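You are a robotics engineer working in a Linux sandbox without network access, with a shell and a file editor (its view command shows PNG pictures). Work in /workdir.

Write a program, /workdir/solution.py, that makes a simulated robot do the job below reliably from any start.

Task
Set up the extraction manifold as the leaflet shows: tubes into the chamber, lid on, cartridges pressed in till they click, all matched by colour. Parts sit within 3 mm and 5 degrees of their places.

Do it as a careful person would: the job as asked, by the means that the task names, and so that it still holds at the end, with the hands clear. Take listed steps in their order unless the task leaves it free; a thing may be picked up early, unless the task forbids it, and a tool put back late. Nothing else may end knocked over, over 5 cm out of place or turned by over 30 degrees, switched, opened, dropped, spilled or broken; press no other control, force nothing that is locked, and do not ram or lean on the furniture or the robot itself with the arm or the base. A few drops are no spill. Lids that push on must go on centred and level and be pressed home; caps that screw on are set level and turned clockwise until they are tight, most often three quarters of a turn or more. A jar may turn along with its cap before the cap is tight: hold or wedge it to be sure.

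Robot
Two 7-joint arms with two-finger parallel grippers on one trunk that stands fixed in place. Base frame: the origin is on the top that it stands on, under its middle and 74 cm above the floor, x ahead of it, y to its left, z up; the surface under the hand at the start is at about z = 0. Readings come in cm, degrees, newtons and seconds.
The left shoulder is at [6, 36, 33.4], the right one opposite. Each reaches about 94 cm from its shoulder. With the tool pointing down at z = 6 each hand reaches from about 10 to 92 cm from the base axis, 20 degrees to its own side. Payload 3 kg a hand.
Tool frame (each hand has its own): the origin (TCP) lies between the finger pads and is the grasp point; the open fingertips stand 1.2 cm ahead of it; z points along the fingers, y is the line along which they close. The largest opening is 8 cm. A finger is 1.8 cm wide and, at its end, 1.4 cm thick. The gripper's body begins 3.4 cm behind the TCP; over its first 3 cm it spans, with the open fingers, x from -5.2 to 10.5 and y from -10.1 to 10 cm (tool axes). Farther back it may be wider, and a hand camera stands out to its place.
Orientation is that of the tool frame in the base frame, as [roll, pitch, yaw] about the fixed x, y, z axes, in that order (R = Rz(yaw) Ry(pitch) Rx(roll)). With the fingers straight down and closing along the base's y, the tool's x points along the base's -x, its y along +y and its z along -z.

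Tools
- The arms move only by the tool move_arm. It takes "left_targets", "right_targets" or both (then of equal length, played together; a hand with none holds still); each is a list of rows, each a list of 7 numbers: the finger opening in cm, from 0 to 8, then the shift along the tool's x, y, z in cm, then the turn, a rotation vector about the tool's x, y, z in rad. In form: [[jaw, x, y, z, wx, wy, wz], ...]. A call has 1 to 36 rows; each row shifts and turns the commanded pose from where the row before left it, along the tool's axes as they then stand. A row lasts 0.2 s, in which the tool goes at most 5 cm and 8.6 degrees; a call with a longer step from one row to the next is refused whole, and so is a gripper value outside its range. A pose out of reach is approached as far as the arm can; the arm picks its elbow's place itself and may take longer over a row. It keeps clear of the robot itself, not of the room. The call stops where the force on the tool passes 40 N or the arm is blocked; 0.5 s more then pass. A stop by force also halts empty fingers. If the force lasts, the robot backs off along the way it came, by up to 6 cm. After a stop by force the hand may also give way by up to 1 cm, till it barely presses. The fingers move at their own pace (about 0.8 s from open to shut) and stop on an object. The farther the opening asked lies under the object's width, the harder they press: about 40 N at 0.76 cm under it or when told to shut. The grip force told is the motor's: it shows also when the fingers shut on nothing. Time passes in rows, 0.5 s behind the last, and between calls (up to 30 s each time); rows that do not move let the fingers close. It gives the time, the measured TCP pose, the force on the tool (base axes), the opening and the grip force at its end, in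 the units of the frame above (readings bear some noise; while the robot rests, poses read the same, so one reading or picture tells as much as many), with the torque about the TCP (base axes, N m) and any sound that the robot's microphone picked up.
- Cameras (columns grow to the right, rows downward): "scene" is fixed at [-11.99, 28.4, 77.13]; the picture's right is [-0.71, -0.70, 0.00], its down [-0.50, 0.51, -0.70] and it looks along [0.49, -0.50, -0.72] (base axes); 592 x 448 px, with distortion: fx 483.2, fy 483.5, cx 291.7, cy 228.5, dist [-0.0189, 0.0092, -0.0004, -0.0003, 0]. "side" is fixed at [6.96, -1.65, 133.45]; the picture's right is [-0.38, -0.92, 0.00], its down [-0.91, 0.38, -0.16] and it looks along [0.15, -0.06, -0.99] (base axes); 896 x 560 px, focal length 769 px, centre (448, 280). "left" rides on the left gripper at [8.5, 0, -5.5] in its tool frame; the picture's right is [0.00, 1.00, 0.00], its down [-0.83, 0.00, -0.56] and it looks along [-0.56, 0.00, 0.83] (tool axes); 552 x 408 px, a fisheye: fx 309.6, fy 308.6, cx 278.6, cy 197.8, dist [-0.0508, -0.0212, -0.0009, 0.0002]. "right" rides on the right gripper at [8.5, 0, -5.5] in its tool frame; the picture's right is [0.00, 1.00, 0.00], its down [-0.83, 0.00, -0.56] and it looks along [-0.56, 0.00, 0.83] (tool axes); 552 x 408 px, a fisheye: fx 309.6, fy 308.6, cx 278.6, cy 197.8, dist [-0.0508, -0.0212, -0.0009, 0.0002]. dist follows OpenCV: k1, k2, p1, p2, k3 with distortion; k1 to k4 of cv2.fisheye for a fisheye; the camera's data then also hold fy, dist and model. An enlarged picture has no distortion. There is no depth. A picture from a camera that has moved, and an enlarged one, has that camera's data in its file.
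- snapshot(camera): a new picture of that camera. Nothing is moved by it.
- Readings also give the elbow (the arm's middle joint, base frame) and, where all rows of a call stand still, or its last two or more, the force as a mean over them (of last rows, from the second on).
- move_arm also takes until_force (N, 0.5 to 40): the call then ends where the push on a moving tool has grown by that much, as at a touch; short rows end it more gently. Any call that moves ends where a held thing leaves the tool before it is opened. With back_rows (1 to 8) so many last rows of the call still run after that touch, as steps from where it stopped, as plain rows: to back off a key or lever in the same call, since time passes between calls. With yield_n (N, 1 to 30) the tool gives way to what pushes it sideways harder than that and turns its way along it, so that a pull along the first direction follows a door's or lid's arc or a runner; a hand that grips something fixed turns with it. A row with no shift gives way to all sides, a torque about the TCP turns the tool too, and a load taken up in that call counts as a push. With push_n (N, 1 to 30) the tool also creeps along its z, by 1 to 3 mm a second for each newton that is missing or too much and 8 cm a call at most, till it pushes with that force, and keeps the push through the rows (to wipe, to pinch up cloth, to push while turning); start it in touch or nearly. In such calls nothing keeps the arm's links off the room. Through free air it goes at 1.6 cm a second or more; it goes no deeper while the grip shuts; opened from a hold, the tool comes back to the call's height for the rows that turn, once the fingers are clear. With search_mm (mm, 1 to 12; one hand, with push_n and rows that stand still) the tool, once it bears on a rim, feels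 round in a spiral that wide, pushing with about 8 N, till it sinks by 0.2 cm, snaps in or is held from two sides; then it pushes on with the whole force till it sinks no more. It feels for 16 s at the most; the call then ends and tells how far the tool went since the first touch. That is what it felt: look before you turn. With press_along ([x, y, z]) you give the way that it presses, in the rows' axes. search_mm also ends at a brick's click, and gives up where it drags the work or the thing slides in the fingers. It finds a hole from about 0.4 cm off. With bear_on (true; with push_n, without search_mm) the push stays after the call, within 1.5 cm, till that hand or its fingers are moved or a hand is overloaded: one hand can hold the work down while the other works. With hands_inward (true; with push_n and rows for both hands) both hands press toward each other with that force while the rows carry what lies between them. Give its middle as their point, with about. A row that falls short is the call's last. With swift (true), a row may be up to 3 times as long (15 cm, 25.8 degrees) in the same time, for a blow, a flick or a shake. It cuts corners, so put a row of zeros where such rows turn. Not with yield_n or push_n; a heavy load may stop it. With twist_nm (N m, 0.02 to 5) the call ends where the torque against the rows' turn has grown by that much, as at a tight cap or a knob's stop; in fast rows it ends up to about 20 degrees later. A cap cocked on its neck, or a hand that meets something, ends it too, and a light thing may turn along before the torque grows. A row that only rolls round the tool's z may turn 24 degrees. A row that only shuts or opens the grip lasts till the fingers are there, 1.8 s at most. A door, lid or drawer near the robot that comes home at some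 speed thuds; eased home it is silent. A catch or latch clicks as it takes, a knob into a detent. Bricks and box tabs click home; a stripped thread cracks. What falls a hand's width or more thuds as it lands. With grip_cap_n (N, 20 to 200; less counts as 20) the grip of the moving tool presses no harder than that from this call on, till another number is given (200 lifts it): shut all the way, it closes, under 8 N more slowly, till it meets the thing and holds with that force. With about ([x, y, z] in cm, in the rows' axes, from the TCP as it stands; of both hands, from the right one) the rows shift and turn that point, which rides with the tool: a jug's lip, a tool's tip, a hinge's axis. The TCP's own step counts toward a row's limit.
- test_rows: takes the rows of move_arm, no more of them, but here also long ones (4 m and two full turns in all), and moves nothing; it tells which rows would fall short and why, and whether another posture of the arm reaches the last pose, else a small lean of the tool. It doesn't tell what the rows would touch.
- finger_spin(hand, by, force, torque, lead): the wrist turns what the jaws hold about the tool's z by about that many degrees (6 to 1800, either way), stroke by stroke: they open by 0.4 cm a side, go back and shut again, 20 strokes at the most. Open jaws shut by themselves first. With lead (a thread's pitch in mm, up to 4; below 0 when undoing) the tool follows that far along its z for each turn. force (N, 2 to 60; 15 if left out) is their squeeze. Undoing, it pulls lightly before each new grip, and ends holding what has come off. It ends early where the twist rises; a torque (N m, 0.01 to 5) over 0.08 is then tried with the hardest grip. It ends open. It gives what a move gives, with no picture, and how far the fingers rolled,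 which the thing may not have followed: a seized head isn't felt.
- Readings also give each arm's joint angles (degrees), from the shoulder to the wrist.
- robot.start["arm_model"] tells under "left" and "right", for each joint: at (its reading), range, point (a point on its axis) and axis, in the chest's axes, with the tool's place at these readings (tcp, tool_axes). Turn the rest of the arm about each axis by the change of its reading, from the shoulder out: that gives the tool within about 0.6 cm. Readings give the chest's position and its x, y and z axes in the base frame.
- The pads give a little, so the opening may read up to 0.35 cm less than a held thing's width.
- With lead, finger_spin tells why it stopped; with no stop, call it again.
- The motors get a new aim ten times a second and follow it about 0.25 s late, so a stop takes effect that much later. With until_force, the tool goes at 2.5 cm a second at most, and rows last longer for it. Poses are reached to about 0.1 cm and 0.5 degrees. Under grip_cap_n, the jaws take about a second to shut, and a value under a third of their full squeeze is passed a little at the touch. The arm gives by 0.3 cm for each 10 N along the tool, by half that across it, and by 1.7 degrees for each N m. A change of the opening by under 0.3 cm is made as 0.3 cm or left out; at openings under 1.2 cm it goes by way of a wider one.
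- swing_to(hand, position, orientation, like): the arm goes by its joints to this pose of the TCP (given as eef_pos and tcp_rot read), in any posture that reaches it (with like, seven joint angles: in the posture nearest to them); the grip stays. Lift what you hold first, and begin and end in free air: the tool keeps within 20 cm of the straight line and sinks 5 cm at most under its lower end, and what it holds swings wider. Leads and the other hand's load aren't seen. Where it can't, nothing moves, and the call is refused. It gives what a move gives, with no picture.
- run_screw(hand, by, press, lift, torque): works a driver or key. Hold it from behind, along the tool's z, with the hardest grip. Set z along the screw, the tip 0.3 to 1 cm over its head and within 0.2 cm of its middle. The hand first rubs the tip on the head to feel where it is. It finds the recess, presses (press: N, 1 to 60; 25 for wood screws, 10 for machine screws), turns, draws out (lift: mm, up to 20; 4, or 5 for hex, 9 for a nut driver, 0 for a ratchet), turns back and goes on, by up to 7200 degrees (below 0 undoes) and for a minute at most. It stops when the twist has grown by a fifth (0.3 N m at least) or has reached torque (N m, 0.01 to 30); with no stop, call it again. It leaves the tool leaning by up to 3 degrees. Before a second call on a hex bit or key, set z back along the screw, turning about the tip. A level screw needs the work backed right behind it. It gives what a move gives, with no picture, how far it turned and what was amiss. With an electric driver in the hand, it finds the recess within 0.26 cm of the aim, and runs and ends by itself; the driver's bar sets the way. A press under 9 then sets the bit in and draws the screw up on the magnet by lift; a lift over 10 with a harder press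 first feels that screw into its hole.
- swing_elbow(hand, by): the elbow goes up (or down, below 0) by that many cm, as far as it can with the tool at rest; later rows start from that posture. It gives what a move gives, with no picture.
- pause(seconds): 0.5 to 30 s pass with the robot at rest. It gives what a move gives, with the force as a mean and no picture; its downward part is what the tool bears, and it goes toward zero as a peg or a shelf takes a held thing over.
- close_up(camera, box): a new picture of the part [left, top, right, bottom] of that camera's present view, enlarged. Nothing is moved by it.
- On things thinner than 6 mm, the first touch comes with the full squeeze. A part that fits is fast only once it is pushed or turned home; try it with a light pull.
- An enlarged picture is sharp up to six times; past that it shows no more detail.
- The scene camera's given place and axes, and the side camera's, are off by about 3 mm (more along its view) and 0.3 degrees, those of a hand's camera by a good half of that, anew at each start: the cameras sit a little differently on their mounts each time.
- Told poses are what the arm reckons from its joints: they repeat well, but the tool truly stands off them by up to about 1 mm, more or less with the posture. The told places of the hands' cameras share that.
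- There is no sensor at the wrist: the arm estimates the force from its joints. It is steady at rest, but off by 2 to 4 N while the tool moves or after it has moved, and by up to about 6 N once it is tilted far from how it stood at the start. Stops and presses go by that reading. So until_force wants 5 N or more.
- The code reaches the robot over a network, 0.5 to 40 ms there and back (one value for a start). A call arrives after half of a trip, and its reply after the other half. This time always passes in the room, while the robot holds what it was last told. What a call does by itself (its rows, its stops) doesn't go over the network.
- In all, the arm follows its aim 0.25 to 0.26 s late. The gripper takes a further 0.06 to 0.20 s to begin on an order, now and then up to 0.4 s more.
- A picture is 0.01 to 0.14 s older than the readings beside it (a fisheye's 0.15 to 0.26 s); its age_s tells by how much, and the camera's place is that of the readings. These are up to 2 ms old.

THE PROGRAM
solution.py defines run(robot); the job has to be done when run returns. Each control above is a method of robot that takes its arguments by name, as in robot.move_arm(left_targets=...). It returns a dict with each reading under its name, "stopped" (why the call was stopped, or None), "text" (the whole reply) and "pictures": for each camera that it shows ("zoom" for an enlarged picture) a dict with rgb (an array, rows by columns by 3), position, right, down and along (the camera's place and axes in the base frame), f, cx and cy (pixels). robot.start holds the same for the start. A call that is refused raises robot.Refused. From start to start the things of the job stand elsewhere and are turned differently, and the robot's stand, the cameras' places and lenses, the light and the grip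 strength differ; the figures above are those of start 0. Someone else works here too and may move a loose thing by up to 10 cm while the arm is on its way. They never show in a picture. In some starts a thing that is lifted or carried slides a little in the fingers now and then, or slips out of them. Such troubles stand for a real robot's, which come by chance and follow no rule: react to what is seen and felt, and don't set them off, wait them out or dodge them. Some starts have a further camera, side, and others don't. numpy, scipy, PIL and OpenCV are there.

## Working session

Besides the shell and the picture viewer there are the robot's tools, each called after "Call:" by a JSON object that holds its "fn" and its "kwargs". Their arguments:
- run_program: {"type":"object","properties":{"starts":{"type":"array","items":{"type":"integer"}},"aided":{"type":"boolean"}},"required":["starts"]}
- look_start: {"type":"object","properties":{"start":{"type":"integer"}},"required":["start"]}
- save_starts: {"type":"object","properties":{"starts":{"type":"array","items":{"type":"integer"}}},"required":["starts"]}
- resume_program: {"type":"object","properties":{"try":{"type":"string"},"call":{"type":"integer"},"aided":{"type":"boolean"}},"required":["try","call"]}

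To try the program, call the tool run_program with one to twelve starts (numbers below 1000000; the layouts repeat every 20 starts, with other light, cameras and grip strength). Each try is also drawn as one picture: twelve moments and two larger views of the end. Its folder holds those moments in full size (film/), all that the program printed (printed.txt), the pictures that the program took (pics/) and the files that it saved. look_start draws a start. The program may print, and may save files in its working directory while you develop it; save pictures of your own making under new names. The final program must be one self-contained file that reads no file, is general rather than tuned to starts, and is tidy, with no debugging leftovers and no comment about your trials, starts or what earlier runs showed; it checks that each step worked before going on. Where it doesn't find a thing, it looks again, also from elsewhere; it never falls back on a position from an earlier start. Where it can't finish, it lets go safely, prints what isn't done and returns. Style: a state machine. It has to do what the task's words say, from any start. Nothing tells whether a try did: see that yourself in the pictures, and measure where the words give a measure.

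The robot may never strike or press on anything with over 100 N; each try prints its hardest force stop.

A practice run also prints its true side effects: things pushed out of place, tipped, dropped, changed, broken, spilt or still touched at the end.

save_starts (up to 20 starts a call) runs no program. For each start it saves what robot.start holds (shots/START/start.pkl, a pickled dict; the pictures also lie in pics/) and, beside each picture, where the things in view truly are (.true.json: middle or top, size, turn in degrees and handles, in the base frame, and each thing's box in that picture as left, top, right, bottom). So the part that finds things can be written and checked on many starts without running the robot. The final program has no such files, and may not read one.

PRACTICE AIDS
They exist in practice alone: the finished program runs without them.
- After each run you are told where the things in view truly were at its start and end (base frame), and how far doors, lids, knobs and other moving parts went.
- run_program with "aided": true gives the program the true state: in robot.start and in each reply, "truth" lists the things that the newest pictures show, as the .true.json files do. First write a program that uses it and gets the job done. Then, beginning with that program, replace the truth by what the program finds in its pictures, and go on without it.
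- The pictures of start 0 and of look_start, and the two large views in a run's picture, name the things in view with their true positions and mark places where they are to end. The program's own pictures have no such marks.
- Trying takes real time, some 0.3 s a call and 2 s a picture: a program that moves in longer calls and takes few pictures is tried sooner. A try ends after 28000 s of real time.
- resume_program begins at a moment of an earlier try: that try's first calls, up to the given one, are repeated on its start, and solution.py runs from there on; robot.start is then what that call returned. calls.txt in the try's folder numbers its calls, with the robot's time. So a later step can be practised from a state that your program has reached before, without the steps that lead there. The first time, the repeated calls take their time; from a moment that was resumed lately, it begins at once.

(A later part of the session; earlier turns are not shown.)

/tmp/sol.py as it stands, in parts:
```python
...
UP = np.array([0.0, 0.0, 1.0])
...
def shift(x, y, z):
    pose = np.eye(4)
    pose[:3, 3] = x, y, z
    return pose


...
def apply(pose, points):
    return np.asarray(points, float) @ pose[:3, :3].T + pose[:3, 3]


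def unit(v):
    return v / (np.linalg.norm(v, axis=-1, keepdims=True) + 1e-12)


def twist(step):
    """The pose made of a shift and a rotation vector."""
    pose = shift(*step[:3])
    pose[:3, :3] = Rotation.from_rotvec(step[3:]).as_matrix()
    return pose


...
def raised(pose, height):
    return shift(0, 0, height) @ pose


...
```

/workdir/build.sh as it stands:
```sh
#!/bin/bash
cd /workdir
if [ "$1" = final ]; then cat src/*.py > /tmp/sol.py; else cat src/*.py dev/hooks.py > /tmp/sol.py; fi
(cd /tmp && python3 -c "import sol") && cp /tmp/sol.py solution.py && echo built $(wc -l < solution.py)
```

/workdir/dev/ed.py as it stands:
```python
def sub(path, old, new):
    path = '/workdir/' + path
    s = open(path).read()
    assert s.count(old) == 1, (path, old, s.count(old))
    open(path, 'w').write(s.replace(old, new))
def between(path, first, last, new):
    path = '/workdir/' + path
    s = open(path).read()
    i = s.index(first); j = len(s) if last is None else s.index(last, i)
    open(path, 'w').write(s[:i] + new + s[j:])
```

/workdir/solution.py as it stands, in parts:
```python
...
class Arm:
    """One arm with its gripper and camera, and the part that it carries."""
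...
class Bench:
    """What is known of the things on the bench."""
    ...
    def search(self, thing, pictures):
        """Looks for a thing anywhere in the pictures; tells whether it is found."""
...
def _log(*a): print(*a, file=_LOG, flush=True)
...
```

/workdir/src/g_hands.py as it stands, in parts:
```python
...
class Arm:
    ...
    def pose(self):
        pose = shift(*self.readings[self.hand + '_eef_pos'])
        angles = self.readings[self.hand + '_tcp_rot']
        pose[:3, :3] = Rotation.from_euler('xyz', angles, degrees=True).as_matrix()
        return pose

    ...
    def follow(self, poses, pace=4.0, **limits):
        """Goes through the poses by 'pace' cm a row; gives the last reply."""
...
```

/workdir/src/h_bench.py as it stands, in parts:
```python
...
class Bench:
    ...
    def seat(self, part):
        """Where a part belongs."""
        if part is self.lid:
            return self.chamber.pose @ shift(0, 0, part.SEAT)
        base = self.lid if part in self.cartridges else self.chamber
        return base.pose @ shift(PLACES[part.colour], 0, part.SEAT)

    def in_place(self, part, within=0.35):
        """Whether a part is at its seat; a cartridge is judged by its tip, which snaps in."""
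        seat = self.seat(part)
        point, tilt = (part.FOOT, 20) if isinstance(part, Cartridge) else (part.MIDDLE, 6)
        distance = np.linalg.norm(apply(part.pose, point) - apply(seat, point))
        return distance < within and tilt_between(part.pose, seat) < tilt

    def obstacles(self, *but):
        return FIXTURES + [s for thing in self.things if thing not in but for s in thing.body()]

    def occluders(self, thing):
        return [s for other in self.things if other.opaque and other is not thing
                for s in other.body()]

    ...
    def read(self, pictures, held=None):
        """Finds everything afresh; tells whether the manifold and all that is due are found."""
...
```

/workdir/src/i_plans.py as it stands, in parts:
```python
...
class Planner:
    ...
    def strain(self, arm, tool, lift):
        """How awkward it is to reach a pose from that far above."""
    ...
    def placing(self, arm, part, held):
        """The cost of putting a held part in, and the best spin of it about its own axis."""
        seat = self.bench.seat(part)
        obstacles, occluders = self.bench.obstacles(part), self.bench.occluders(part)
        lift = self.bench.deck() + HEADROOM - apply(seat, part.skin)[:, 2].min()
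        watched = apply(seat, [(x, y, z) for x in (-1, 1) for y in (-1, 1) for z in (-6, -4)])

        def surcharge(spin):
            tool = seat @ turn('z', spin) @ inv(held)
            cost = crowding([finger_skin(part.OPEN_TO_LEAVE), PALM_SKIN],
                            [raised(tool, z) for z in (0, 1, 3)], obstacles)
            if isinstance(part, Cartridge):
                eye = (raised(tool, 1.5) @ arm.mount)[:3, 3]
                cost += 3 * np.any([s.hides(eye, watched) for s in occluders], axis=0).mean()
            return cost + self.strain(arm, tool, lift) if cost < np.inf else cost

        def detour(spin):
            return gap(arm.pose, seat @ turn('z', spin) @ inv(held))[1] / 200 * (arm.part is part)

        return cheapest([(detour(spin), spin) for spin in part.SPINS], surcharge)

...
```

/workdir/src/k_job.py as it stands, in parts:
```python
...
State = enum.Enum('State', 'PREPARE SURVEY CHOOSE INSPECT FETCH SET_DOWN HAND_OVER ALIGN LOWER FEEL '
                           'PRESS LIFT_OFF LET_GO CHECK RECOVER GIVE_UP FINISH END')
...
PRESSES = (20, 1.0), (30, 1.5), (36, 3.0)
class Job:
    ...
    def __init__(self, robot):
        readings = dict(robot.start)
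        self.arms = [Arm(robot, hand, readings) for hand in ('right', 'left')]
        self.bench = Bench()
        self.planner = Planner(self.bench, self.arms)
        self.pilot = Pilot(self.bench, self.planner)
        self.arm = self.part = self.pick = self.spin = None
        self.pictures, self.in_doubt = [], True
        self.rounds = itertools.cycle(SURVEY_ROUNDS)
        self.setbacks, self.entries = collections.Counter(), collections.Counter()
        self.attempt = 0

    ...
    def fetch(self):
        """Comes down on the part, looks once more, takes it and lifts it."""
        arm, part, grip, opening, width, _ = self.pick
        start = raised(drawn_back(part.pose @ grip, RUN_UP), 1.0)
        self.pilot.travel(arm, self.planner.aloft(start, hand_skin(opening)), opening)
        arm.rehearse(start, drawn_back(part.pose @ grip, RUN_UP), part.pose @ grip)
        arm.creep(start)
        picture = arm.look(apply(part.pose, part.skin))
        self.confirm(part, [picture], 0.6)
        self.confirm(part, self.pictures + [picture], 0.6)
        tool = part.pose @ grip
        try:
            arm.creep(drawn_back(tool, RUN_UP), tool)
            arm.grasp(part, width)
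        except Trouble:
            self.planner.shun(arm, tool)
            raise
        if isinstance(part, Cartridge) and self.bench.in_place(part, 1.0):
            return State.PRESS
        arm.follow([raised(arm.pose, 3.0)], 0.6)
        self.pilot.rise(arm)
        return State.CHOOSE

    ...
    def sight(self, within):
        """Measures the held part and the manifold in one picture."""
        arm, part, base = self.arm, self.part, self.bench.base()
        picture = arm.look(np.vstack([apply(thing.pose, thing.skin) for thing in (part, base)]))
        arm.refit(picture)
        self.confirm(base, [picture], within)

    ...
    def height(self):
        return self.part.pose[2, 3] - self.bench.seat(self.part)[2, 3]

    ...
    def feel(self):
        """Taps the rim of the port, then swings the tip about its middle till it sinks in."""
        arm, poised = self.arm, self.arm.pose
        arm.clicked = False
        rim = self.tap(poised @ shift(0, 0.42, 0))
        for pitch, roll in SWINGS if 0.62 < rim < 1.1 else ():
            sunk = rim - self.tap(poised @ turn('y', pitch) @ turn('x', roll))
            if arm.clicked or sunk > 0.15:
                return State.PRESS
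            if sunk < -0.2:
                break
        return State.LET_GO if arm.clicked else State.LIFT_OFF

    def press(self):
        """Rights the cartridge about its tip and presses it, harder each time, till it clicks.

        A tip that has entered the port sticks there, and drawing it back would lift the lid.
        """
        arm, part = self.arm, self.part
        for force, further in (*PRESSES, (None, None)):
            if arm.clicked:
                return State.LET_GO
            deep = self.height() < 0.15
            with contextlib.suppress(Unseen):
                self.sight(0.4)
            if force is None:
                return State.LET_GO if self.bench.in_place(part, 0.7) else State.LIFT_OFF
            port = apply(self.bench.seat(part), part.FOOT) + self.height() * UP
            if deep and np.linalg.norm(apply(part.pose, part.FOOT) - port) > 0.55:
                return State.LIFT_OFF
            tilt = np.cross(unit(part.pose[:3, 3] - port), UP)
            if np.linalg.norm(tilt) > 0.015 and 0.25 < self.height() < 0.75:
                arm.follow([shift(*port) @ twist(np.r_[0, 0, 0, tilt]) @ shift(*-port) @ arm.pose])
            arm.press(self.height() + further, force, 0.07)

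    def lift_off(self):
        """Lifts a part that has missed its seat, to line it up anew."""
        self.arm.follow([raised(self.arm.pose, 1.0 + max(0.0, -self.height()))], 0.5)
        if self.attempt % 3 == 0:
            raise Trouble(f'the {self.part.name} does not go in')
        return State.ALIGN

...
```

```bash
cd /workdir && cat > /tmp/e4.py <<'E'
exec(open('/workdir/dev/ed.py').read())
J='src/k_job.py'
between(J,"    def press(self):","    def lift_off",'''    def press(self):
        """Rights the cartridge about its tip and presses it, harder each time, till it clicks.

        A tip that has entered the port sticks there, and drawing it back would lift the lid.
        """
        arm, part, deep = self.arm, self.part, self.height() < 0.15
        if arm.clicked:
            return State.LET_GO
        with contextlib.suppress(Unseen):
            self.sight(0.4)
        port = apply(self.bench.seat(part), part.FOOT) + self.height() * UP
        if deep and np.linalg.norm(apply(part.pose, part.FOOT) - port) > 0.55:
            return State.LIFT_OFF
        if not self.presses:
            return State.LET_GO if self.bench.in_place(part, 0.7) else State.LIFT_OFF
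        tilt = np.cross(unit(part.pose[:3, 3] - port), UP)
        if np.linalg.norm(tilt) > 0.015 and 0.25 < self.height() < 0.75:
            arm.follow([shift(*port) @ twist(np.r_[0, 0, 0, tilt]) @ shift(*-port) @ arm.pose])
        force, further = self.presses.pop(0)
        arm.press(self.height() + further, force, 0.07)
        return State.PRESS

''')
sub(J,"        arm.clicked = False\n        rim =","        arm.clicked, self.presses = False, list(PRESSES)\n        rim =")
sub(J,"""            return State.PRESS
        arm.follow([raised(arm.pose, 3.0)], 0.6)""","""            self.presses = list(PRESSES)
            return State.PRESS
        arm.follow([raised(arm.pose, 3.0)], 0.6)""")
sub(J,"self.pictures, self.in_doubt = [], True","self.pictures, self.presses, self.in_doubt = [], [], True")
P='src/i_plans.py'
sub(P,'''        obstacles, occluders = self.bench.obstacles(part), self.bench.occluders(part)
''','''        obstacles = self.bench.obstacles(part)
''')
sub(P,'''        watched = apply(seat, [(x, y, z) for x in (-1, 1) for y in (-1, 1) for z in (-6, -4)])
''','')
between(P,"            if isinstance(part, Cartridge):\n                eye","            return cost + self.strain(arm, tool, lift)",'''            along_the_row = unit(tool[:2, 0]) @ seat[:2, 0]
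            cost += 4 * along_the_row ** 4 * isinstance(part, Cartridge)
''')
E
python3 /tmp/e4.py; grep -c "chamber is not where\|lid slipped" runs/0{1,2}*/log.txt | grep -v ":0"; for f in $(grep -l "lid slipped" runs/0*/log.txt); do echo $f; grep -B6 -A3 "lid slipped" $f | cut -c1-190; grep -A200 "lid slipped" $f | grep -m2 "^     lid"; done; cp /tmp/survey_all.pkl /tmp/survey2.pkl; export OMP_NUM_THREADS=1 OPENBLAS_NUM_THREADS=1; time python3 dev/t_plan.py
```

```text
runs/015_start1/log.txt:3
runs/015_start8/log.txt:6
runs/019_start10/log.txt:1
runs/021_start6/log.txt:1
runs/019_start10/log.txt
  fit88 lid p[227] share 0.96 hits 126 moved 0.07/0.0 [27.58 -29.97 0.75|z 0.000 -0.000 1.00|yaw -88.9] ERR [-0.02 -0.07 -0.05] tilt 0.0/0
  fit89 lid p[219, 223, 227] share 0.92 hits 367 moved 0.04/0.1 [27.59 -29.94 0.77|z -0.000 -0.001 1.00|yaw -88.9] ERR [-0.01 -0.04 -0.03] tilt 0.1/0
   #228 t451 l  n9 {'until_force': 9} [ 27.63 -29.94   4.9 ] F [-0.7, -0.7, 3.2] w 6.59   
   #229 t453 l  n1 {'grip_cap_n': 20} [ 27.63 -29.94   4.9 ] F [-0.5, -0.3, 3.1] w 5.38   
   #230 t454 l  n1 {'grip_cap_n': 200} [ 27.63 -29.94   4.9 ] F [-0.5, -0.7, 3.1] w 5.38   
   #231 t456 l  n5  [ 27.63 -29.95   7.88] F [1.6, 0.2, 1.4] w 4.17  stopped in row 5 (left hand): the held thing left the tool; the commanded pose is now the measured one 
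!! TROUBLE fetch the lid slipped out of the fingers
== RECOVER lid #231 real 389
   #232 t457 l  n4  [ 27.   -29.89  11.37] F [-0.5, 3.0, 1.2] w 0.0   
   #233 t458 l  n2  [ 27.03 -29.87  12.84] F [0.1, 2.8, 3.0] w 0.0   
     lid [27.48 -29.78 0.84|z 0.000 -0.000 1.00|yaw -88.9]
runs/021_start6/log.txt
  fit41 lid p[184] share 0.95 hits 125 moved 0.05/0.1 [24.05 -25.56 0.76|z 0.001 0.001 1.00|yaw -88.0] ERR [-0.05  0.04 -0.04] tilt 0.1/0
  fit42 lid p[176, 179, 184] share 0.93 hits 370 moved 0.06/0.1 [24.03 -25.57 0.75|z 0.001 0.001 1.00|yaw -88.0] ERR [-0.07  0.03 -0.05] tilt 0.1/0
   #185 t310 l  n9 {'until_force': 9} [ 24.05 -25.6    4.67] F [1.2, -2.0, 2.4] w 6.59   
   #186 t311 l  n1 {'grip_cap_n': 20} [ 24.05 -25.61   4.67] F [1.3, -2.3, 2.4] w 5.38   
   #187 t312 l  n1 {'grip_cap_n': 200} [ 24.05 -25.61   4.67] F [1.2, -1.9, 2.5] w 5.38   
   #188 t314 l  n5  [ 24.08 -25.62   7.63] F [0.6, -2.1, 1.7] w 0.0  stopped in row 5 (left hand): the held thing left the tool; the commanded pose is now the measured one 
!! TROUBLE fetch the lid slipped out of the fingers
== RECOVER lid #188 real 419
   #189 t315 l  n4  [ 24.07 -25.59  11.19] F [1.1, -2.8, 1.3] w 0.0   
   #190 t316 l  n2  [ 24.1  -25.54  12.77] F [1.4, -1.5, -0.1] w 0.0   
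0 rC:l-10=4.6 7
1 8
2 bC:l90/d4.8/b0.80/o2.8/r7=4.9 rC:l90/d5.9/b0.65/o2.8/r1=9.1 16
3 rC:l90/d5.4/b0.50/o2.8/r4=3.9 bC:l90/d1.2/b0.65/o2.3/r2/REGRIP=12.0 ->(34,-6) bC:l90/d4.8/b0.65/o2.8/r0=2.6 28
5 rC:l75/d5.2/b0.63/o2.8/r5=5.8 12
4 yC:l135/d3.6/b0.65/o8.0/r9/REGRIP=13.4 ->(38,20) yC:r90/d4.8/b0.65/o2.8/r0=3.2 rC:l135/d3.6/b0.65/o8.0/r3/REGRIP=15.4 ->(38,-32) rC:r75/d5.2/b0.63/o2.8/r15=5.3 29
7 yC:r-105/d6.1/b0.77/o2.8/r18=6.9 11
8 bT:r0=4.1 7
6 gC:r90/d5.4/b0.65/o2.8/r17=4.6 rC:r105/d4.4/b0.63/o2.8/r27=4.7 yC:l75/d4.6/b0.77/o2.8/r10=10.4 31
9 gC:l90/d5.4/b0.65/o2.8/r4=5.1 12
11 bT:l0=4.2 yC:l10=4.5 rC:r20=4.6 9
10 gC:r75/d1.0/b0.63/o2.8/r18/REGRIP=10.2 ->(42,-42) gC:r90/d4.8/b0.65/o2.8/r0=4.0 15
13 8
12 rC:l90/d4.8/b0.65/o2.8/r3=5.8 14
14 lL:l0=5.5 9
15 rC:l75/d5.7/b0.63/o2.8/r4=5.2 yC:l90/d5.9/b0.65/o2.8/r1=5.5 16
16 rC:l10=4.0 bC:l-90/d1.2/b0.65/o2.8/r2/REGRIP=9.7 ->(38,-32) bC:r90/d4.8/b0.65/o2.8/r0=5.1 17
17 rC:r75/d5.3/b0.48/o2.8/r33=4.1 14
19 rT:r0=4.1 rC:l90/d4.8/b0.65/o2.8/r4=3.7 bC:r135/d3.6/b0.80/o8.0/r10/REGRIP=14.7 ->(38,-26) bC:l90/d4.8/b0.65/o2.8/r0=3.2 27
18 bC:l90/d1.8/b0.65/o2.8/r1/REGRIP=9.7 ->(42,28) bC:l90/d4.8/b0.65/o2.8/r0=2.3 gC:r-105/d5.6/b0.63/o2.8/r19=3.5 rC:r75/d5.7/b0.77/o2.3/r13=12.9 35
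real	2m42.807s
user	5m22.629s
sys	0m0.100s
```

```bash
cd /workdir && grep -B1 "^  inhand" runs/0{19,2[1-6]}*/log.txt | python3 -c "
import sys,re
L=sys.stdin.read().split('\n');seen=set()
for a,b in zip(L,L[1:]):
    if 'inhand' in b:
        w=b.split();k=w.index('z');m=re.search(r'fit\d+ (.*?) p\[',a)
        if m and float(w[k+1])>.45 and (b.split('/')[1],m[1]) not in seen: seen.add((b.split('/')[1],m[1]));print(b.split('/')[1],m[1],w[k-2:])
"; grep -h -B3 "cartridge slipped" runs/0*/log.txt | cut -c1-170; cat > dev/drop.py <<'E'

# ---- DEV: drop parts in transit to try the recovery
_rows = Arm.rows; _DROPS = {Tube: 2, Lid: 1}
def _hrows(self, poses, pace):
    rows = _rows(self, poses, pace)
    if _D.get('state') == 'align' and self.part is not None and len(rows) > 5 and pace == 3.0 and _DROPS.get(type(self.part)) and self.part.name not in _D:
        rng = np.random.default_rng(int(abs(self.pose[0, 3]) * 1000)); _DROPS[type(self.part)] -= 1; _D[self.part.name] = 1
        k = int(rng.integers(1, max(2, min(len(rows), 30) - 3))); _log('  DROP', self.part.name, k, len(rows))
        rows = rows[:k] + [[self.width + 1.0, *rows[k][1:]], [self.width + 1.0, *(0.5 * np.array(rows[k][1:]))], [self.width + 1.0] + [0] * 6, [self.width + 1.0] + [0] * 6] + [[0.0] * 7] * 5
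        rows = [[float(v) for v in r] for r in rows]
    return rows
Arm.rows = _hrows
_due = Bench.due
Bench.due = lambda self: [] if self.lid in self.done else _due(self)
E
./build.sh && cat dev/drop.py >> solution.py && python3 -c "import solution" && rm -f log.txt
```

```text
021_start11 blue cartridge ['x', '-1.20', 'z', '+0.95', 'turned', '7.7']
021_start2 green tube ['x', '-0.53', 'z', '+0.74', 'turned', '1.7']
021_start2 green cartridge ['x', '-0.08', 'z', '+0.58', 'turned', '0.7']
024_start3 red cartridge ['x', '-0.12', 'z', '+0.65', 'turned', '0.6']
024_start6 blue cartridge ['x', '-0.00', 'z', '+0.72', 'turned', '0.9']
024_start8 green cartridge ['x', '-0.01', 'z', '+0.71', 'turned', '1.1']
   #338 t605 r  n1 {'grip_cap_n': 200} [ 32.93 -41.06   6.9 ] F [-0.7, -3.3, 1.7] w 1.54   
   #339 t606 r  n5  [ 32.9  -41.12   9.89] F [-0.3, -1.2, 2.1] w 1.54   
   #340 t607 r  n12  [ 32.94 -41.08  14.39] F [-0.2, -2.1, 0.7] w 0.0 q[9,-16,-22,165,-6,50,-172] stopped in row 4 (right hand): the held thing left the tool; the command
!! TROUBLE fetch the red cartridge slipped out of the fingers
--
   #461 t832 l  n1 {'grip_cap_n': 200} [ 36.07 -20.07   1.55] F [-1.1, -2.2, 1.3] w 1.43   
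   #462 t834 l  n6  [ 36.15 -20.06   4.48] F [0.5, -1.2, 1.7] w 1.43   
   #463 t836 l  n13  [ 36.05 -20.06  15.74] F [1.6, -1.1, 0.3] w 0.0 q[50,27,13,109,-13,44,71] stopped in row 8 (left hand): the held thing left the tool; the commanded p
!! TROUBLE fetch the blue cartridge slipped out of the fingers
--
== CHOOSE green cartridge #229 real 427
== ALIGN green cartridge #229 real 427
   #230 t360 l  n22  [ 29.57 -13.12  20.75] F [-0.7, -3.0, -1.4] w 0.0 q[36,8,28,131,-6,36,-33] stopped in row 6 (left hand): the held thing left the tool; the commanded 
!! TROUBLE align the green cartridge slipped out of the fingers
--
== CHOOSE green cartridge #222 real 358
== ALIGN green cartridge #222 real 358
   #223 t344 l  n22  [ 29.63 -13.88  20.79] F [0.5, -1.8, -0.1] w 0.0 q[38,9,27,130,-6,36,-29] stopped in row 5 (left hand): the held thing left the tool; the commanded p
!! TROUBLE align the green cartridge slipped out of the fingers
--
   #369 t598 l  n1 {'grip_cap_n': 200} [31.87 -8.47  1.54] F [0.4, 1.0, 0.8] w 1.37   
   #370 t600 l  n5  [31.81 -8.45  4.55] F [0.2, 0.6, 0.3] w 1.37   
   #371 t602 l  n13  [31.87 -8.55 14.84] F [1.0, 1.5, -0.6] w 0.0 q[34,12,26,136,-15,32,71] stopped in row 8 (left hand): the held thing left the tool; the commanded pose
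!! TROUBLE fetch the blue cartridge slipped out of the fingers
built 1946
```

Call:
{"fn": "run_program", "kwargs": {"starts": [1,5,8,14], "aided": true}}

```text
start 1: the program ran to its end; ended at 2412 s after 1077 calls; force stops 0; side effects: none; picture: runs/027_start1/film.png
truly, at the start (base frame, cm): manifold chamber middle [28.7, 9.1, 4.8], turned 60.0 degrees; collection tube middle [35.4, 41.7, 4.6], turned -94.0 degrees; collection tube middle [35.1, 37.3, 4.6], turned -94.0 degrees; collection tube middle [34.8, 32.9, 4.6], turned -94.0 degrees; collection tube middle [34.5, 28.5, 4.6], turned -94.0 degrees; manifold lid middle [27.9, -18.9, 2.6], turned -87.0 degrees; extraction cartridge middle [34.4, -11.9, 4.7], turned -87.0 degrees; extraction cartridge middle [34.6, -16.3, 4.7], turned -87.0 degrees; extraction cartridge middle [34.8, -20.7, 4.7], turned -87.0 degrees; extraction cartridge middle [35.1, -25.1, 4.7], turned -87.0 degrees; manifold leaflet middle [57.8, 12.1, 13.3], turned -101.0 degrees; collection tube holder middle [34.9, 35.1, 1.7], turned -94.0 degrees; lens wipe box middle [64.0, -41.0, 3.5], turned -97.0 degrees; label tape roll middle [64.0, 59.0, 1.0], turned -90.0 degrees; cartridge holder middle [29.5, -18.8, 1.0], turned -87.0 degrees
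truly, at the end (base frame, cm): manifold chamber middle [28.7, 9.1, 4.8], turned 60.0 degrees; collection tube middle [28.8, 9.4, 4.8], turned 141.0 degrees; collection tube middle [24.7, 2.4, 4.8], turned -35.0 degrees; collection tube middle [30.8, 12.8, 4.8], turned -92.0 degrees; collection tube middle [31.5, 14.1, 6.8], turned -8.0 degrees; manifold lid middle [27.9, -18.9, 2.6], turned -87.0 degrees; extraction cartridge middle [34.4, -11.9, 4.7], turned -87.0 degrees; extraction cartridge middle [34.6, -16.3, 4.7], turned -87.0 degrees; extraction cartridge middle [34.8, -20.7, 4.7], turned -87.0 degrees; extraction cartridge middle [35.1, -25.1, 4.7], turned -87.0 degrees
align: the yellow tube slipped out of the fingers
align: the green tube slipped out of the fingers
align: the right hand touched something on its way
align: the right hand touched something on its way
align: the right hand touched something on its way
align: the right hand touched something on its way
align: the right hand touched something on its way
fetch: the green tube is not where it was
choose: the yellow tube is not found
choose: the yellow tube is not found
choose: the yellow tube is not found
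choose: the yellow tube is not found
choose: the yellow tube is not found
choose: the yellow tube is not found
choose: the yellow tube is not found
Not done: yellow tube, lid, blue cartridge, green cartridge, yellow cartridge, red cartridge.

start 5: the program ran to its end; ended at 678 s after 368 calls; force stops 0; side effects: none; picture: runs/027_start5/film.png
truly, at the start (base frame, cm): manifold chamber middle [28.9, 5.8, 4.8], turned 158.0 degrees; collection tube middle [29.4, 36.1, 4.6], turned -91.0 degrees; collection tube middle [29.3, 31.7, 4.6], turned -91.0 degrees; collection tube middle [29.2, 27.3, 4.6], turned -91.0 degrees; collection tube middle [29.0, 22.9, 4.6], turned -91.0 degrees; manifold lid middle [28.9, -15.0, 2.6], turned -98.0 degrees; extraction cartridge middle [36.5, -9.3, 4.7], turned -98.0 degrees; extraction cartridge middle [36.0, -13.7, 4.7], turned -98.0 degrees; extraction cartridge middle [35.4, -18.0, 4.7], turned -98.0 degrees; extraction cartridge middle [34.5, -27.5, 1.2], turned -126.0 degrees; manifold leaflet middle [56.7, -1.5, 13.3], turned -85.0 degrees; collection tube holder middle [29.2, 29.5, 1.7], turned -91.0 degrees; lens wipe box middle [64.0, -41.0, 3.5], turned -97.0 degrees; cartridge holder middle [30.5, -15.2, 1.0], turned -98.0 degrees
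truly, at the end (base frame, cm): manifold chamber middle [28.9, 5.8, 4.8], turned 158.0 degrees; collection tube middle [28.7, 5.9, 4.8], turned -10.0 degrees; collection tube middle [36.1, 2.9, 4.8], turned -113.0 degrees; collection tube middle [24.9, 7.4, 4.8], turned -158.0 degrees; collection tube middle [32.4, 4.4, 4.8], turned 113.0 degrees; manifold lid middle [30.6, 5.2, 10.8], turned 158.0 degrees; extraction cartridge middle [36.5, -9.3, 4.7], turned -98.0 degrees; extraction cartridge middle [36.0, -13.7, 4.7], turned -98.0 degrees; extraction cartridge middle [35.4, -18.0, 4.7], turned -98.0 degrees; extraction cartridge middle [34.5, -27.5, 1.2], turned -126.0 degrees
align: the yellow tube slipped out of the fingers
align: the green tube slipped out of the fingers
align: the lid slipped out of the fingers
Not done: blue cartridge, green cartridge, yellow cartridge, red cartridge.

start 8: the program ran to its end; ended at 1084 s after 584 calls; force stops 0; side effects: none; picture: runs/027_start8/film.png
truly, at the start (base frame, cm): manifold chamber middle [32.2, 3.8, 4.8], turned 162.0 degrees; collection tube middle [34.4, 29.9, 4.6], turned -116.0 degrees; collection tube middle [32.5, 25.9, 4.6], turned -116.0 degrees; collection tube middle [30.6, 22.0, 4.6], turned -116.0 degrees; collection tube middle [28.7, 18.0, 4.6], turned -116.0 degrees; manifold lid middle [28.1, -20.5, 2.6], turned -86.0 degrees; extraction cartridge middle [34.4, -13.4, 4.7], turned -86.0 degrees; extraction cartridge middle [34.7, -17.8, 4.7], turned -86.0 degrees; extraction cartridge middle [35.0, -22.2, 4.7], turned -86.0 degrees; extraction cartridge middle [35.4, -26.6, 4.7], turned -86.0 degrees; manifold leaflet middle [58.0, -2.3, 13.3], turned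 -97.0 degrees; cartridge holder middle [29.7, -20.4, 1.0], turned -86.0 degrees; lens wipe box middle [64.0, -46.0, 3.5], turned -97.0 degrees; label tape roll middle [64.0, 54.0, 1.0], turned -90.0 degrees
truly, at the end (base frame, cm): manifold chamber middle [34.4, -3.3, 4.8], turned 162.0 degrees; collection tube middle [34.1, -3.2, 4.8], turned -90.0 degrees; collection tube middle [41.7, -5.8, 4.8], turned -133.0 degrees; collection tube middle [30.4, -2.0, 4.8], turned -48.0 degrees; collection tube middle [37.9, -4.5, 4.8], turned 148.0 degrees; manifold lid middle [33.3, -11.3, 3.4], turned 163.0 degrees; extraction cartridge middle [29.8, -17.0, 1.7], turned -71.0 degrees; extraction cartridge middle [45.4, -22.7, 0.9], turned -121.0 degrees; extraction cartridge middle [35.1, -23.1, 4.8], turned -86.0 degrees; extraction cartridge middle [35.4, -26.6, 4.7], turned -86.0 degrees
align: the yellow tube slipped out of the fingers
align: the chamber is not where it was
align: the blue tube slipped out of the fingers
align: the lid slipped out of the fingers
fetch: the lid is not where it was
fetch: the lid is not where it was
fetch: the lid is not where it was
fetch: the lid is not where it was
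fetch: the lid is not where it was
fetch: the lid is not where it was
fetch: the lid is not where it was
Not done: lid, blue cartridge, green cartridge, yellow cartridge, red cartridge.

start 14: the program ran to its end; ended at 786 s after 406 calls; force stops 0; side effects: none; picture: runs/027_start14/film.png
truly, at the start (base frame, cm): manifold chamber middle [27.9, -3.2, 4.8], turned 162.0 degrees; collection tube middle [32.8, 31.4, 4.6], turned -123.0 degrees; collection tube middle [30.5, 27.7, 4.6], turned -123.0 degrees; collection tube middle [28.1, 24.0, 4.6], turned -123.0 degrees; collection tube middle [25.7, 20.3, 4.6], turned -123.0 degrees; manifold lid middle [22.2, -24.6, 2.6], turned -85.0 degrees; extraction cartridge middle [28.4, -17.5, 4.7], turned -85.0 degrees; extraction cartridge middle [28.8, -21.9, 4.7], turned -85.0 degrees; extraction cartridge middle [29.1, -26.3, 4.7], turned -85.0 degrees; extraction cartridge middle [29.5, -30.6, 4.7], turned -85.0 degrees; manifold leaflet middle [55.8, -2.7, 13.3], turned -90.0 degrees; collection tube holder middle [29.3, 25.8, 1.7], turned -123.0 degrees; cartridge holder middle [23.8, -24.5, 1.0], turned -85.0 degrees
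truly, at the end (base frame, cm): manifold chamber middle [27.9, -3.2, 4.8], turned 162.0 degrees; collection tube middle [27.7, -3.1, 4.8], turned -63.0 degrees; collection tube middle [35.3, -5.6, 4.8], turned -141.0 degrees; collection tube middle [23.9, -1.9, 4.8], turned -155.0 degrees; collection tube middle [31.5, -4.3, 4.8], turned -123.0 degrees; manifold lid middle [29.6, -3.8, 10.8], turned 162.0 degrees; extraction cartridge middle [35.1, -23.4, 0.9], turned -95.0 degrees; extraction cartridge middle [28.8, -21.9, 4.7], turned -85.0 degrees; extraction cartridge middle [29.1, -26.3, 4.7], turned -85.0 degrees; extraction cartridge middle [29.5, -30.6, 4.7], turned -85.0 degrees
align: the yellow tube slipped out of the fingers
align: the green tube slipped out of the fingers
align: the lid slipped out of the fingers
Not done: blue cartridge, green cartridge, yellow cartridge, red cartridge.
```

```bash
cd /workdir && ./build.sh && python3 dev/sum.py 027 | cut -c1-330; grep -n "DROP" runs/027*/log.txt; for s in 1 8; do grep -n -A13 "  read " runs/027_start$s/log.txt | grep -E "tube \[|tube None|lid|chamber|read" | head -44 | cut -c1-110 | paste - - - - - - - | sed 's/  */ /g; s/|yaw [^]]*//g' | cut -c1-420; done
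```

```text
built 1946
## 027_start1
PREPARE SURVEY [short L15 0.3/0] SWING 
 yt#34: i (r t-10 d0.4 o3.2) f a 
   L65 !! TROUBLE align the yellow tube slipped out of the fingers
    RECOVER SURVEY 
 gt#131: i (l t20 d0.4 o3.2) f a 
   L174 !! TROUBLE align the green tube slipped out of the fingers
    RECOVER SURVEY 
 bt#226: i (r t0 d0.4 o3.2) f a 
   L289 !! TROUBLE align the right hand touched something on its way
    RECOVER SURVEY a 
   L326 !! TROUBLE align the right hand touched something on its way
    RECOVER SURVEY a n LIFT_OFF a 
   L380 !! TROUBLE align the right hand touched something on its way
    RECOVER SWING SURVEY a 
   L417 !! TROUBLE align the right hand touched something on its way
    RECOVER SURVEY a SET_DOWN 
 bt#345: i (r t0 d0.4 o3.2) f a 
   L478 !! TROUBLE align the right hand touched something on its way
    RECOVER SWING SURVEY a n g c 
 gt#405: i (r t135 d3.8 o8.0 R) f 
   L559 !! TROUBLE fetch the green tube is not where it was
    RECOVER SURVEY [short L572 0.3/1] 
 rt#499: i (r t0 d0.4 o3.2) f a n g c 
 gt#537: i (r t-75 d4.0 o2.8 R) f SET_DOWN 
 gt#558: i (r t90 d4.2 o2.8) f HAND_OVER a n g c 
   L802 !! TROUBLE choose the yellow tube is not found
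    RECOVER SURVEY 
   L888 !! TROUBLE choose the yellow tube is not found
    RECOVER SURVEY 
   L975 !! TROUBLE choose the yellow tube is not found
    RECOVER SWING SURVEY 
   L1065 !! TROUBLE choose the yellow tube is not found
    RECOVER SURVEY 
   L1152 !! TROUBLE choose the yellow tube is not found
    RECOVER SURVEY 
   L1238 !! TROUBLE choose the yellow tube is not found
    RECOVER SURVEY [short L1249 0.3/0] 
   L1324 !! TROUBLE choose the yellow tube is not found
    GIVE_UP RECOVER FINISH
 low: SUR.pads=0.89/107@0 INS.tube=0.31/29@38 FET.tube=0.17/9@42 ALI.tube=0.7/35@76 ALI.cham=0.58/83@52 CHE.cham=0.62/275@82 CHE.tube=0.55/80@83 INS.tray=0.0/0@40 HAN.tube=0.58/71@74 | 1077 real 3253
## 027_start14
PREPARE SURVEY [short L16 0.3/0] SWING 
 yt#34: i [short L42 0.3/0] SWING (r t0 d0.4 o3.2) f a 
   L66 !! TROUBLE align the yellow tube slipped out of the fingers
    RECOVER SURVEY 
 gt#81: i [short L104 0.3/0] (r t0 d0.4 o3.2) f a 
   L124 !! TROUBLE align the green tube slipped out of the fingers
    RECOVER SURVEY 
 bt#128: i [short L162 0.3/0] (r t0 d0.4 o3.2) f a n g c 
 rt#163: i (r t0 d0.4 o3.2) f a n g c 
 yt#200: i SWING (l t90 d5.4 o2.8) f HAND_OVER a n g c 
 gt#251: i (l t135 d3.8 o8.0 R) f SET_DOWN 
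 gt#274: i (l t90 d3.7 o2.8) f HAND_OVER a SWING n g c 
 l#327: i (l t0 d-4.0 o6.6) f a 
   L463 !! TROUBLE align the lid slipped out of the fingers
    RECOVER SURVEY 
 l#372: i (l t0 d-4.0 o6.6) f a n g c FINISH
 low: SUR.pads=0.97/117@0 INS.tube=0.51/71@29 FET.tube=0.53/96@7 ALI.tube=0.69/35@68 ALI.cham=0.5/56@14 CHE.cham=0.64/303@15 CHE.tube=0.53/78@75 INS.tray=0.0/0@30 HAN.tube=0.56/73@40 INS.lid=0.93/245@79 FET.lid=0.93/368@81 ALI.lid=0.87/110@82 CHE.lid=0.93/241@85 | 405 real 843
## 027_start5
PREPARE SURVEY SWING 
 yt#34: i (r t0 d0.4 o3.2) f a 
   L64 !! TROUBLE align the yellow tube slipped out of the fingers
    RECOVER SURVEY 
 gt#80: i (r t0 d0.4 o3.2) f a 
   L123 !! TROUBLE align the green tube slipped out of the fingers
    RECOVER SURVEY 
 gt#126: i SWING (r t0 d0.4 o3.2) f a n g c 
 bt#161: i (r t0 d0.4 o3.2) f a n g c 
 rt#199: i (r t0 d0.4 o3.2) f a n g c 
 yt#233: i (l t-105 d3.9 o2.8) f HAND_OVER a SWING n g c 
 l#285: i [short L379 0.3/0] (l t0 d-4.0 o6.6) f a 
   L401 !! TROUBLE align the lid slipped out of the fingers
    RECOVER SURVEY SWING 
 l#331: i (l t0 d-4.0 o6.6) f a n g c FINISH
 low: SUR.pads=0.95/114@0 INS.tube=0.52/76@38 FET.tube=0.57/115@44 ALI.tube=0.71/36@24 ALI.cham=0.51/55@23 CHE.cham=0.71/311@26 CHE.tube=0.58/85@16 INS.tray=0.0/0@39 HAN.tube=0.76/100@45 INS.lid=0.93/247@56 FET.lid=0.93/370@58 ALI.lid=0.91/112@59 CHE.lid=0.95/245@63 | 367 real 715
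## 027_start8
PREPARE SURVEY [short L15 0.3/0] SWING 
 yt#34: i (r t0 d0.4 o3.2) f a 
   L63 !! TROUBLE align the yellow tube slipped out of the fingers
    RECOVER SURVEY 
 yt#79: i (r t0 d0.4 o3.2) f a 
   L125 !! TROUBLE align the chamber is not where it was
    RECOVER SURVEY a n g c 
 bt#134: i (r t0 d0.4 o3.2) f a 
   L204 !! TROUBLE align the blue tube slipped out of the fingers
    RECOVER SURVEY SWING 
 gt#179: i [short L244 0.4/0] (r t0 d0.4 o3.2) f a n g c 
 bt#217: i (r t0 d0.4 o3.2) f a n g c 
 rt#250: i (r t0 d0.4 o3.2) f a n g c 
 l#284: i (l t0 d-4.0 o6.6) f a 
   L410 !! TROUBLE align the lid slipped out of the fingers
    RECOVER SURVEY 
 l#329: i (l t-20 d-4.2 o6.6) f 
   L457 !! TROUBLE fetch the lid is not where it was
    RECOVER SURVEY 
 l#369: i (l t-20 d-4.2 o6.6) f 
   L500 !! TROUBLE fetch the lid is not where it was
    RECOVER SURVEY 
 l#410: i (l t-20 d-4.2 o6.6) f 
   L546 !! TROUBLE fetch the lid is not where it was
    RECOVER SWING SURVEY 
 l#450: i (l t-20 d-4.2 o6.6) f 
   L596 !! TROUBLE fetch the lid is not where it was
    RECOVER SURVEY SWING 
 l#490: i (l t-20 d-4.2 o6.6) f 
   L643 !! TROUBLE fetch the lid is not where it was
    RECOVER SURVEY 
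 l#529: i (l t-20 d-4.2 o6.6) f 
   L686 !! TROUBLE fetch the lid is not where it was
    RECOVER SWING SURVEY 
 l#570: i (l t-20 d-4.2 o6.6) f 
   L736 !! TROUBLE fetch the lid is not where it was
    GIVE_UP RECOVER FINISH
 low: SUR.pads=0.98/118@0 INS.tube=0.5/60@21 FET.tube=0.5/91@23 ALI.tube=0.74/39@26 ALI.cham=0.04/11@9 CHE.cham=0.71/297@39 CHE.tube=0.51/75@31 INS.lid=0.82/219@53 FET.lid=0.39/51@55 | 584 real 1077
runs/027_start1/log.txt:63:  DROP yellow tube 8 12
runs/027_start1/log.txt:172:  DROP green tube 8 14
runs/027_start14/log.txt:64:  DROP yellow tube 2 11
runs/027_start14/log.txt:122:  DROP green tube 13 18
runs/027_start14/log.txt:461:  DROP lid 22 43
runs/027_start5/log.txt:62:  DROP yellow tube 7 11
runs/027_start5/log.txt:121:  DROP green tube 8 16
runs/027_start5/log.txt:399:  DROP lid 3 23
runs/027_start8/log.txt:61:  DROP yellow tube 1 10
runs/027_start8/log.txt:202:  DROP blue tube 5 14
runs/027_start8/log.txt:408:  DROP lid 17 23
23: read [9, 12, 15, 18, 25, 28, 31, 34] 28s	24- chamber [27.90 7.51 -0.08|z -0.004 0.002 1.00]	28- blue tube [34.89 32.83 8.23|z -0.006 0.000 1.00]	29- green tube [35.50 41.59 8.24|z -0.002 0.000 1.00]	30- yellow tube [34.59 28.45 8.24|z 0.004 0.007 1.00]	31- red tube [35.18 37.22 8.24|z 0.002 -0.004 1.00]	32- lid [28.02 -18.94 0.64|z 0.000 0.000 1.00]
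84: read [59, 62, 65, 68, 72, 75, 78, 81] 19s	85- chamber [27.90 7.50 -0.11|z -0.002 -0.000 1.00]	89- blue tube [34.86 32.84 8.19|z -0.022 -0.013 1.00]	90- green tube [35.50 41.69 8.17|z -0.015 -0.001 1.00]	91- yellow tube None	92- red tube [35.18 37.26 8.20|z -0.018 -0.015 1.00]	93- lid [28.03 -18.96 0.67|z 0.020 0.005 1.00]
110: read [59, 62, 65, 68, 72, 75, 78, 81, 84, 87, 90, 93, 97, 100, 103, 106] 40s	111- chamber [27.88 7.49 -0.08|z -0.002 0.002 1.00]	115- blue tube [34.86 32.82 8.21|z -0.007 -0.009 1.00]	116- green tube [35.49 41.66 8.20|z 0.003 0.009 1.00]	117- yellow tube None	118- red tube [35.17 37.24 8.22|z 0.001 -0.001 1.00]	119- lid [28.00 -18.97 0.69|z 0.006 0.004 1.00]
136: read [59, 62, 65, 68, 72, 75, 78, 81, 84, 87, 90, 93, 97, 100, 103, 106, 109, 112, 115, 118, 122, 125, 1	137- chamber [27.89 7.49 -0.08|z -0.002 0.002 1.00]	141- blue tube [34.86 32.84 8.20|z -0.012 0.002 1.00]	142- green tube [35.50 41.65 8.19|z 0.003 0.008 1.00]	143- yellow tube None	144- red tube [35.18 37.24 8.21|z 0.001 -0.004 1.00]	145- lid [28.03 -18.96 0.70|z 0.001 0.004 1.00]
193: read [153, 156, 160, 163, 167, 170, 173, 176] 18s	194- chamber [27.88 7.52 -0.08|z -0.001 -0.001 1.00]	198- blue tube [34.84 32.86 8.23|z -0.022 -0.019 1.00]	199- green tube [37.52 28.28 2.05|z 0.184 0.968 0.17]	200- yellow tube None	201- red tube [35.15 37.29 8.23|z -0.020 -0.001 1.00]	202- lid [28.04 -18.95 0.68|z 0.009 0.003 1.00]
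220: read [153, 156, 160, 163, 167, 170, 173, 176, 179, 182, 185, 188, 192, 195, 198, 201] 48s	221- chamber [27.88 7.52 -0.08|z -0.001 0.000 1.00]	225- blue tube [34.83 32.85 8.23|z -0.012 -0.013 1.00]	226- green tube [37.49 28.26 2.12|z 0.182 0.967 0.18]	227- yellow tube None	228- red tube [35.15 37.26 8.25|z -0.010 -0.005 1.00]	229- lid [28.05 -18.95 0.72|z -0.000 0.002 1.00]
247: read [153, 156, 160, 163, 167, 170, 173, 176, 179, 182, 185, 188, 192, 195, 198, 201, 204, 207, 210, 213	248- chamber [27.87 7.51 -0.07|z -0.002 0.001 1.00]					
23: read [9, 12, 15, 18, 25, 28, 31, 34] 33s	24- chamber [33.79 3.36 0.04|z -0.000 -0.003 1.00]	28- blue tube [30.56 22.06 8.34|z -0.007 0.019 1.00]	29- green tube [34.29 30.01 8.34|z 0.012 0.005 1.00]	30- yellow tube [28.68 18.06 8.35|z 0.025 0.016 1.00]	31- red tube [32.42 26.00 8.34|z -0.008 0.012 1.00]	32- lid [28.04 -20.45 0.81|z 0.005 -0.003 1.00]
82: read [57, 60, 63, 66, 70, 73, 76, 79] 34s	83- chamber [33.81 3.39 0.04|z -0.001 -0.001 1.00]	87- blue tube [30.56 22.09 8.33|z -0.005 0.012 1.00]	88- green tube [34.36 30.02 8.36|z 0.007 -0.019 1.00]	89- yellow tube [30.35 14.89 8.33|z 0.007 0.013 1.00]	90- red tube [32.48 26.06 8.35|z 0.008 0.007 1.00]	91- lid [28.05 -20.40 0.84|z -0.001 -0.000 1.00]
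136: read [105, 108, 111, 114] 15s	137- chamber [35.90 -3.85 0.06|z 0.001 0.001 1.00]	141- blue tube [30.41 21.99 8.30|z 0.003 -0.001 1.00]	142- green tube None	143- yellow tube [41.02 13.98 38.28|z -0.000 0.012 1.00]	144- red tube [32.32 25.97 8.30|z 0.002 -0.004 1.00]	145- lid [27.92 -20.49 0.77|z 0.010 0.004 1.00]
223: read [156, 159, 162, 165, 170, 173, 176, 179] 17s	224- chamber [36.01 -3.83 0.06|z -0.001 0.000 1.00]	228- blue tube [31.76 9.98 7.59|z -0.000 0.040 1.00]	229- green tube [34.29 30.04 8.34|z -0.001 0.012 1.00]	230- yellow tube [37.90 -4.46 8.61|z -0.001 0.000 1.00]	231- red tube [32.42 26.02 8.36|z -0.012 0.014 1.00]	232- lid [28.03 -20.46 0.82|z 0.005 -0.000 1.00]
428: read [307, 310, 313, 316, 320, 323, 326, 329] 22s	429- chamber [35.98 -3.76 0.07|z -0.001 -0.001 1.00]	433- blue tube [30.28 -1.89 8.62|z -0.001 -0.001 1.00]	434- green tube [34.08 -3.14 8.62|z -0.001 -0.001 1.00]	435- yellow tube [37.88 -4.40 8.62|z -0.001 -0.001 1.00]	436- red tube [41.68 -5.65 8.62|z -0.001 -0.001 1.00]	437- lid [33.23 -11.71 1.75|z -0.006 0.281 0.96]
475: read [346, 349, 352, 355, 360, 363, 366, 369] 22s	476- chamber [36.01 -3.85 0.03|z 0.004 0.001 1.00]	480- blue tube [30.34 -1.96 8.60|z 0.004 0.001 1.00]	481- green tube [34.14 -3.21 8.58|z 0.004 0.001 1.00]	482- yellow tube [37.94 -4.46 8.57|z 0.004 0.001 1.00]	483- red tube [41.74 -5.71 8.56|z 0.004 0.001 1.00]	484- lid [33.28 -11.77 1.69|z -0.009 0.275 0.96]
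521: read [387, 390, 393, 396, 401, 404, 407, 410] 24s	522- chamber [36.03 -3.81 0.06|z -0.001 0.001 1.00]					
```

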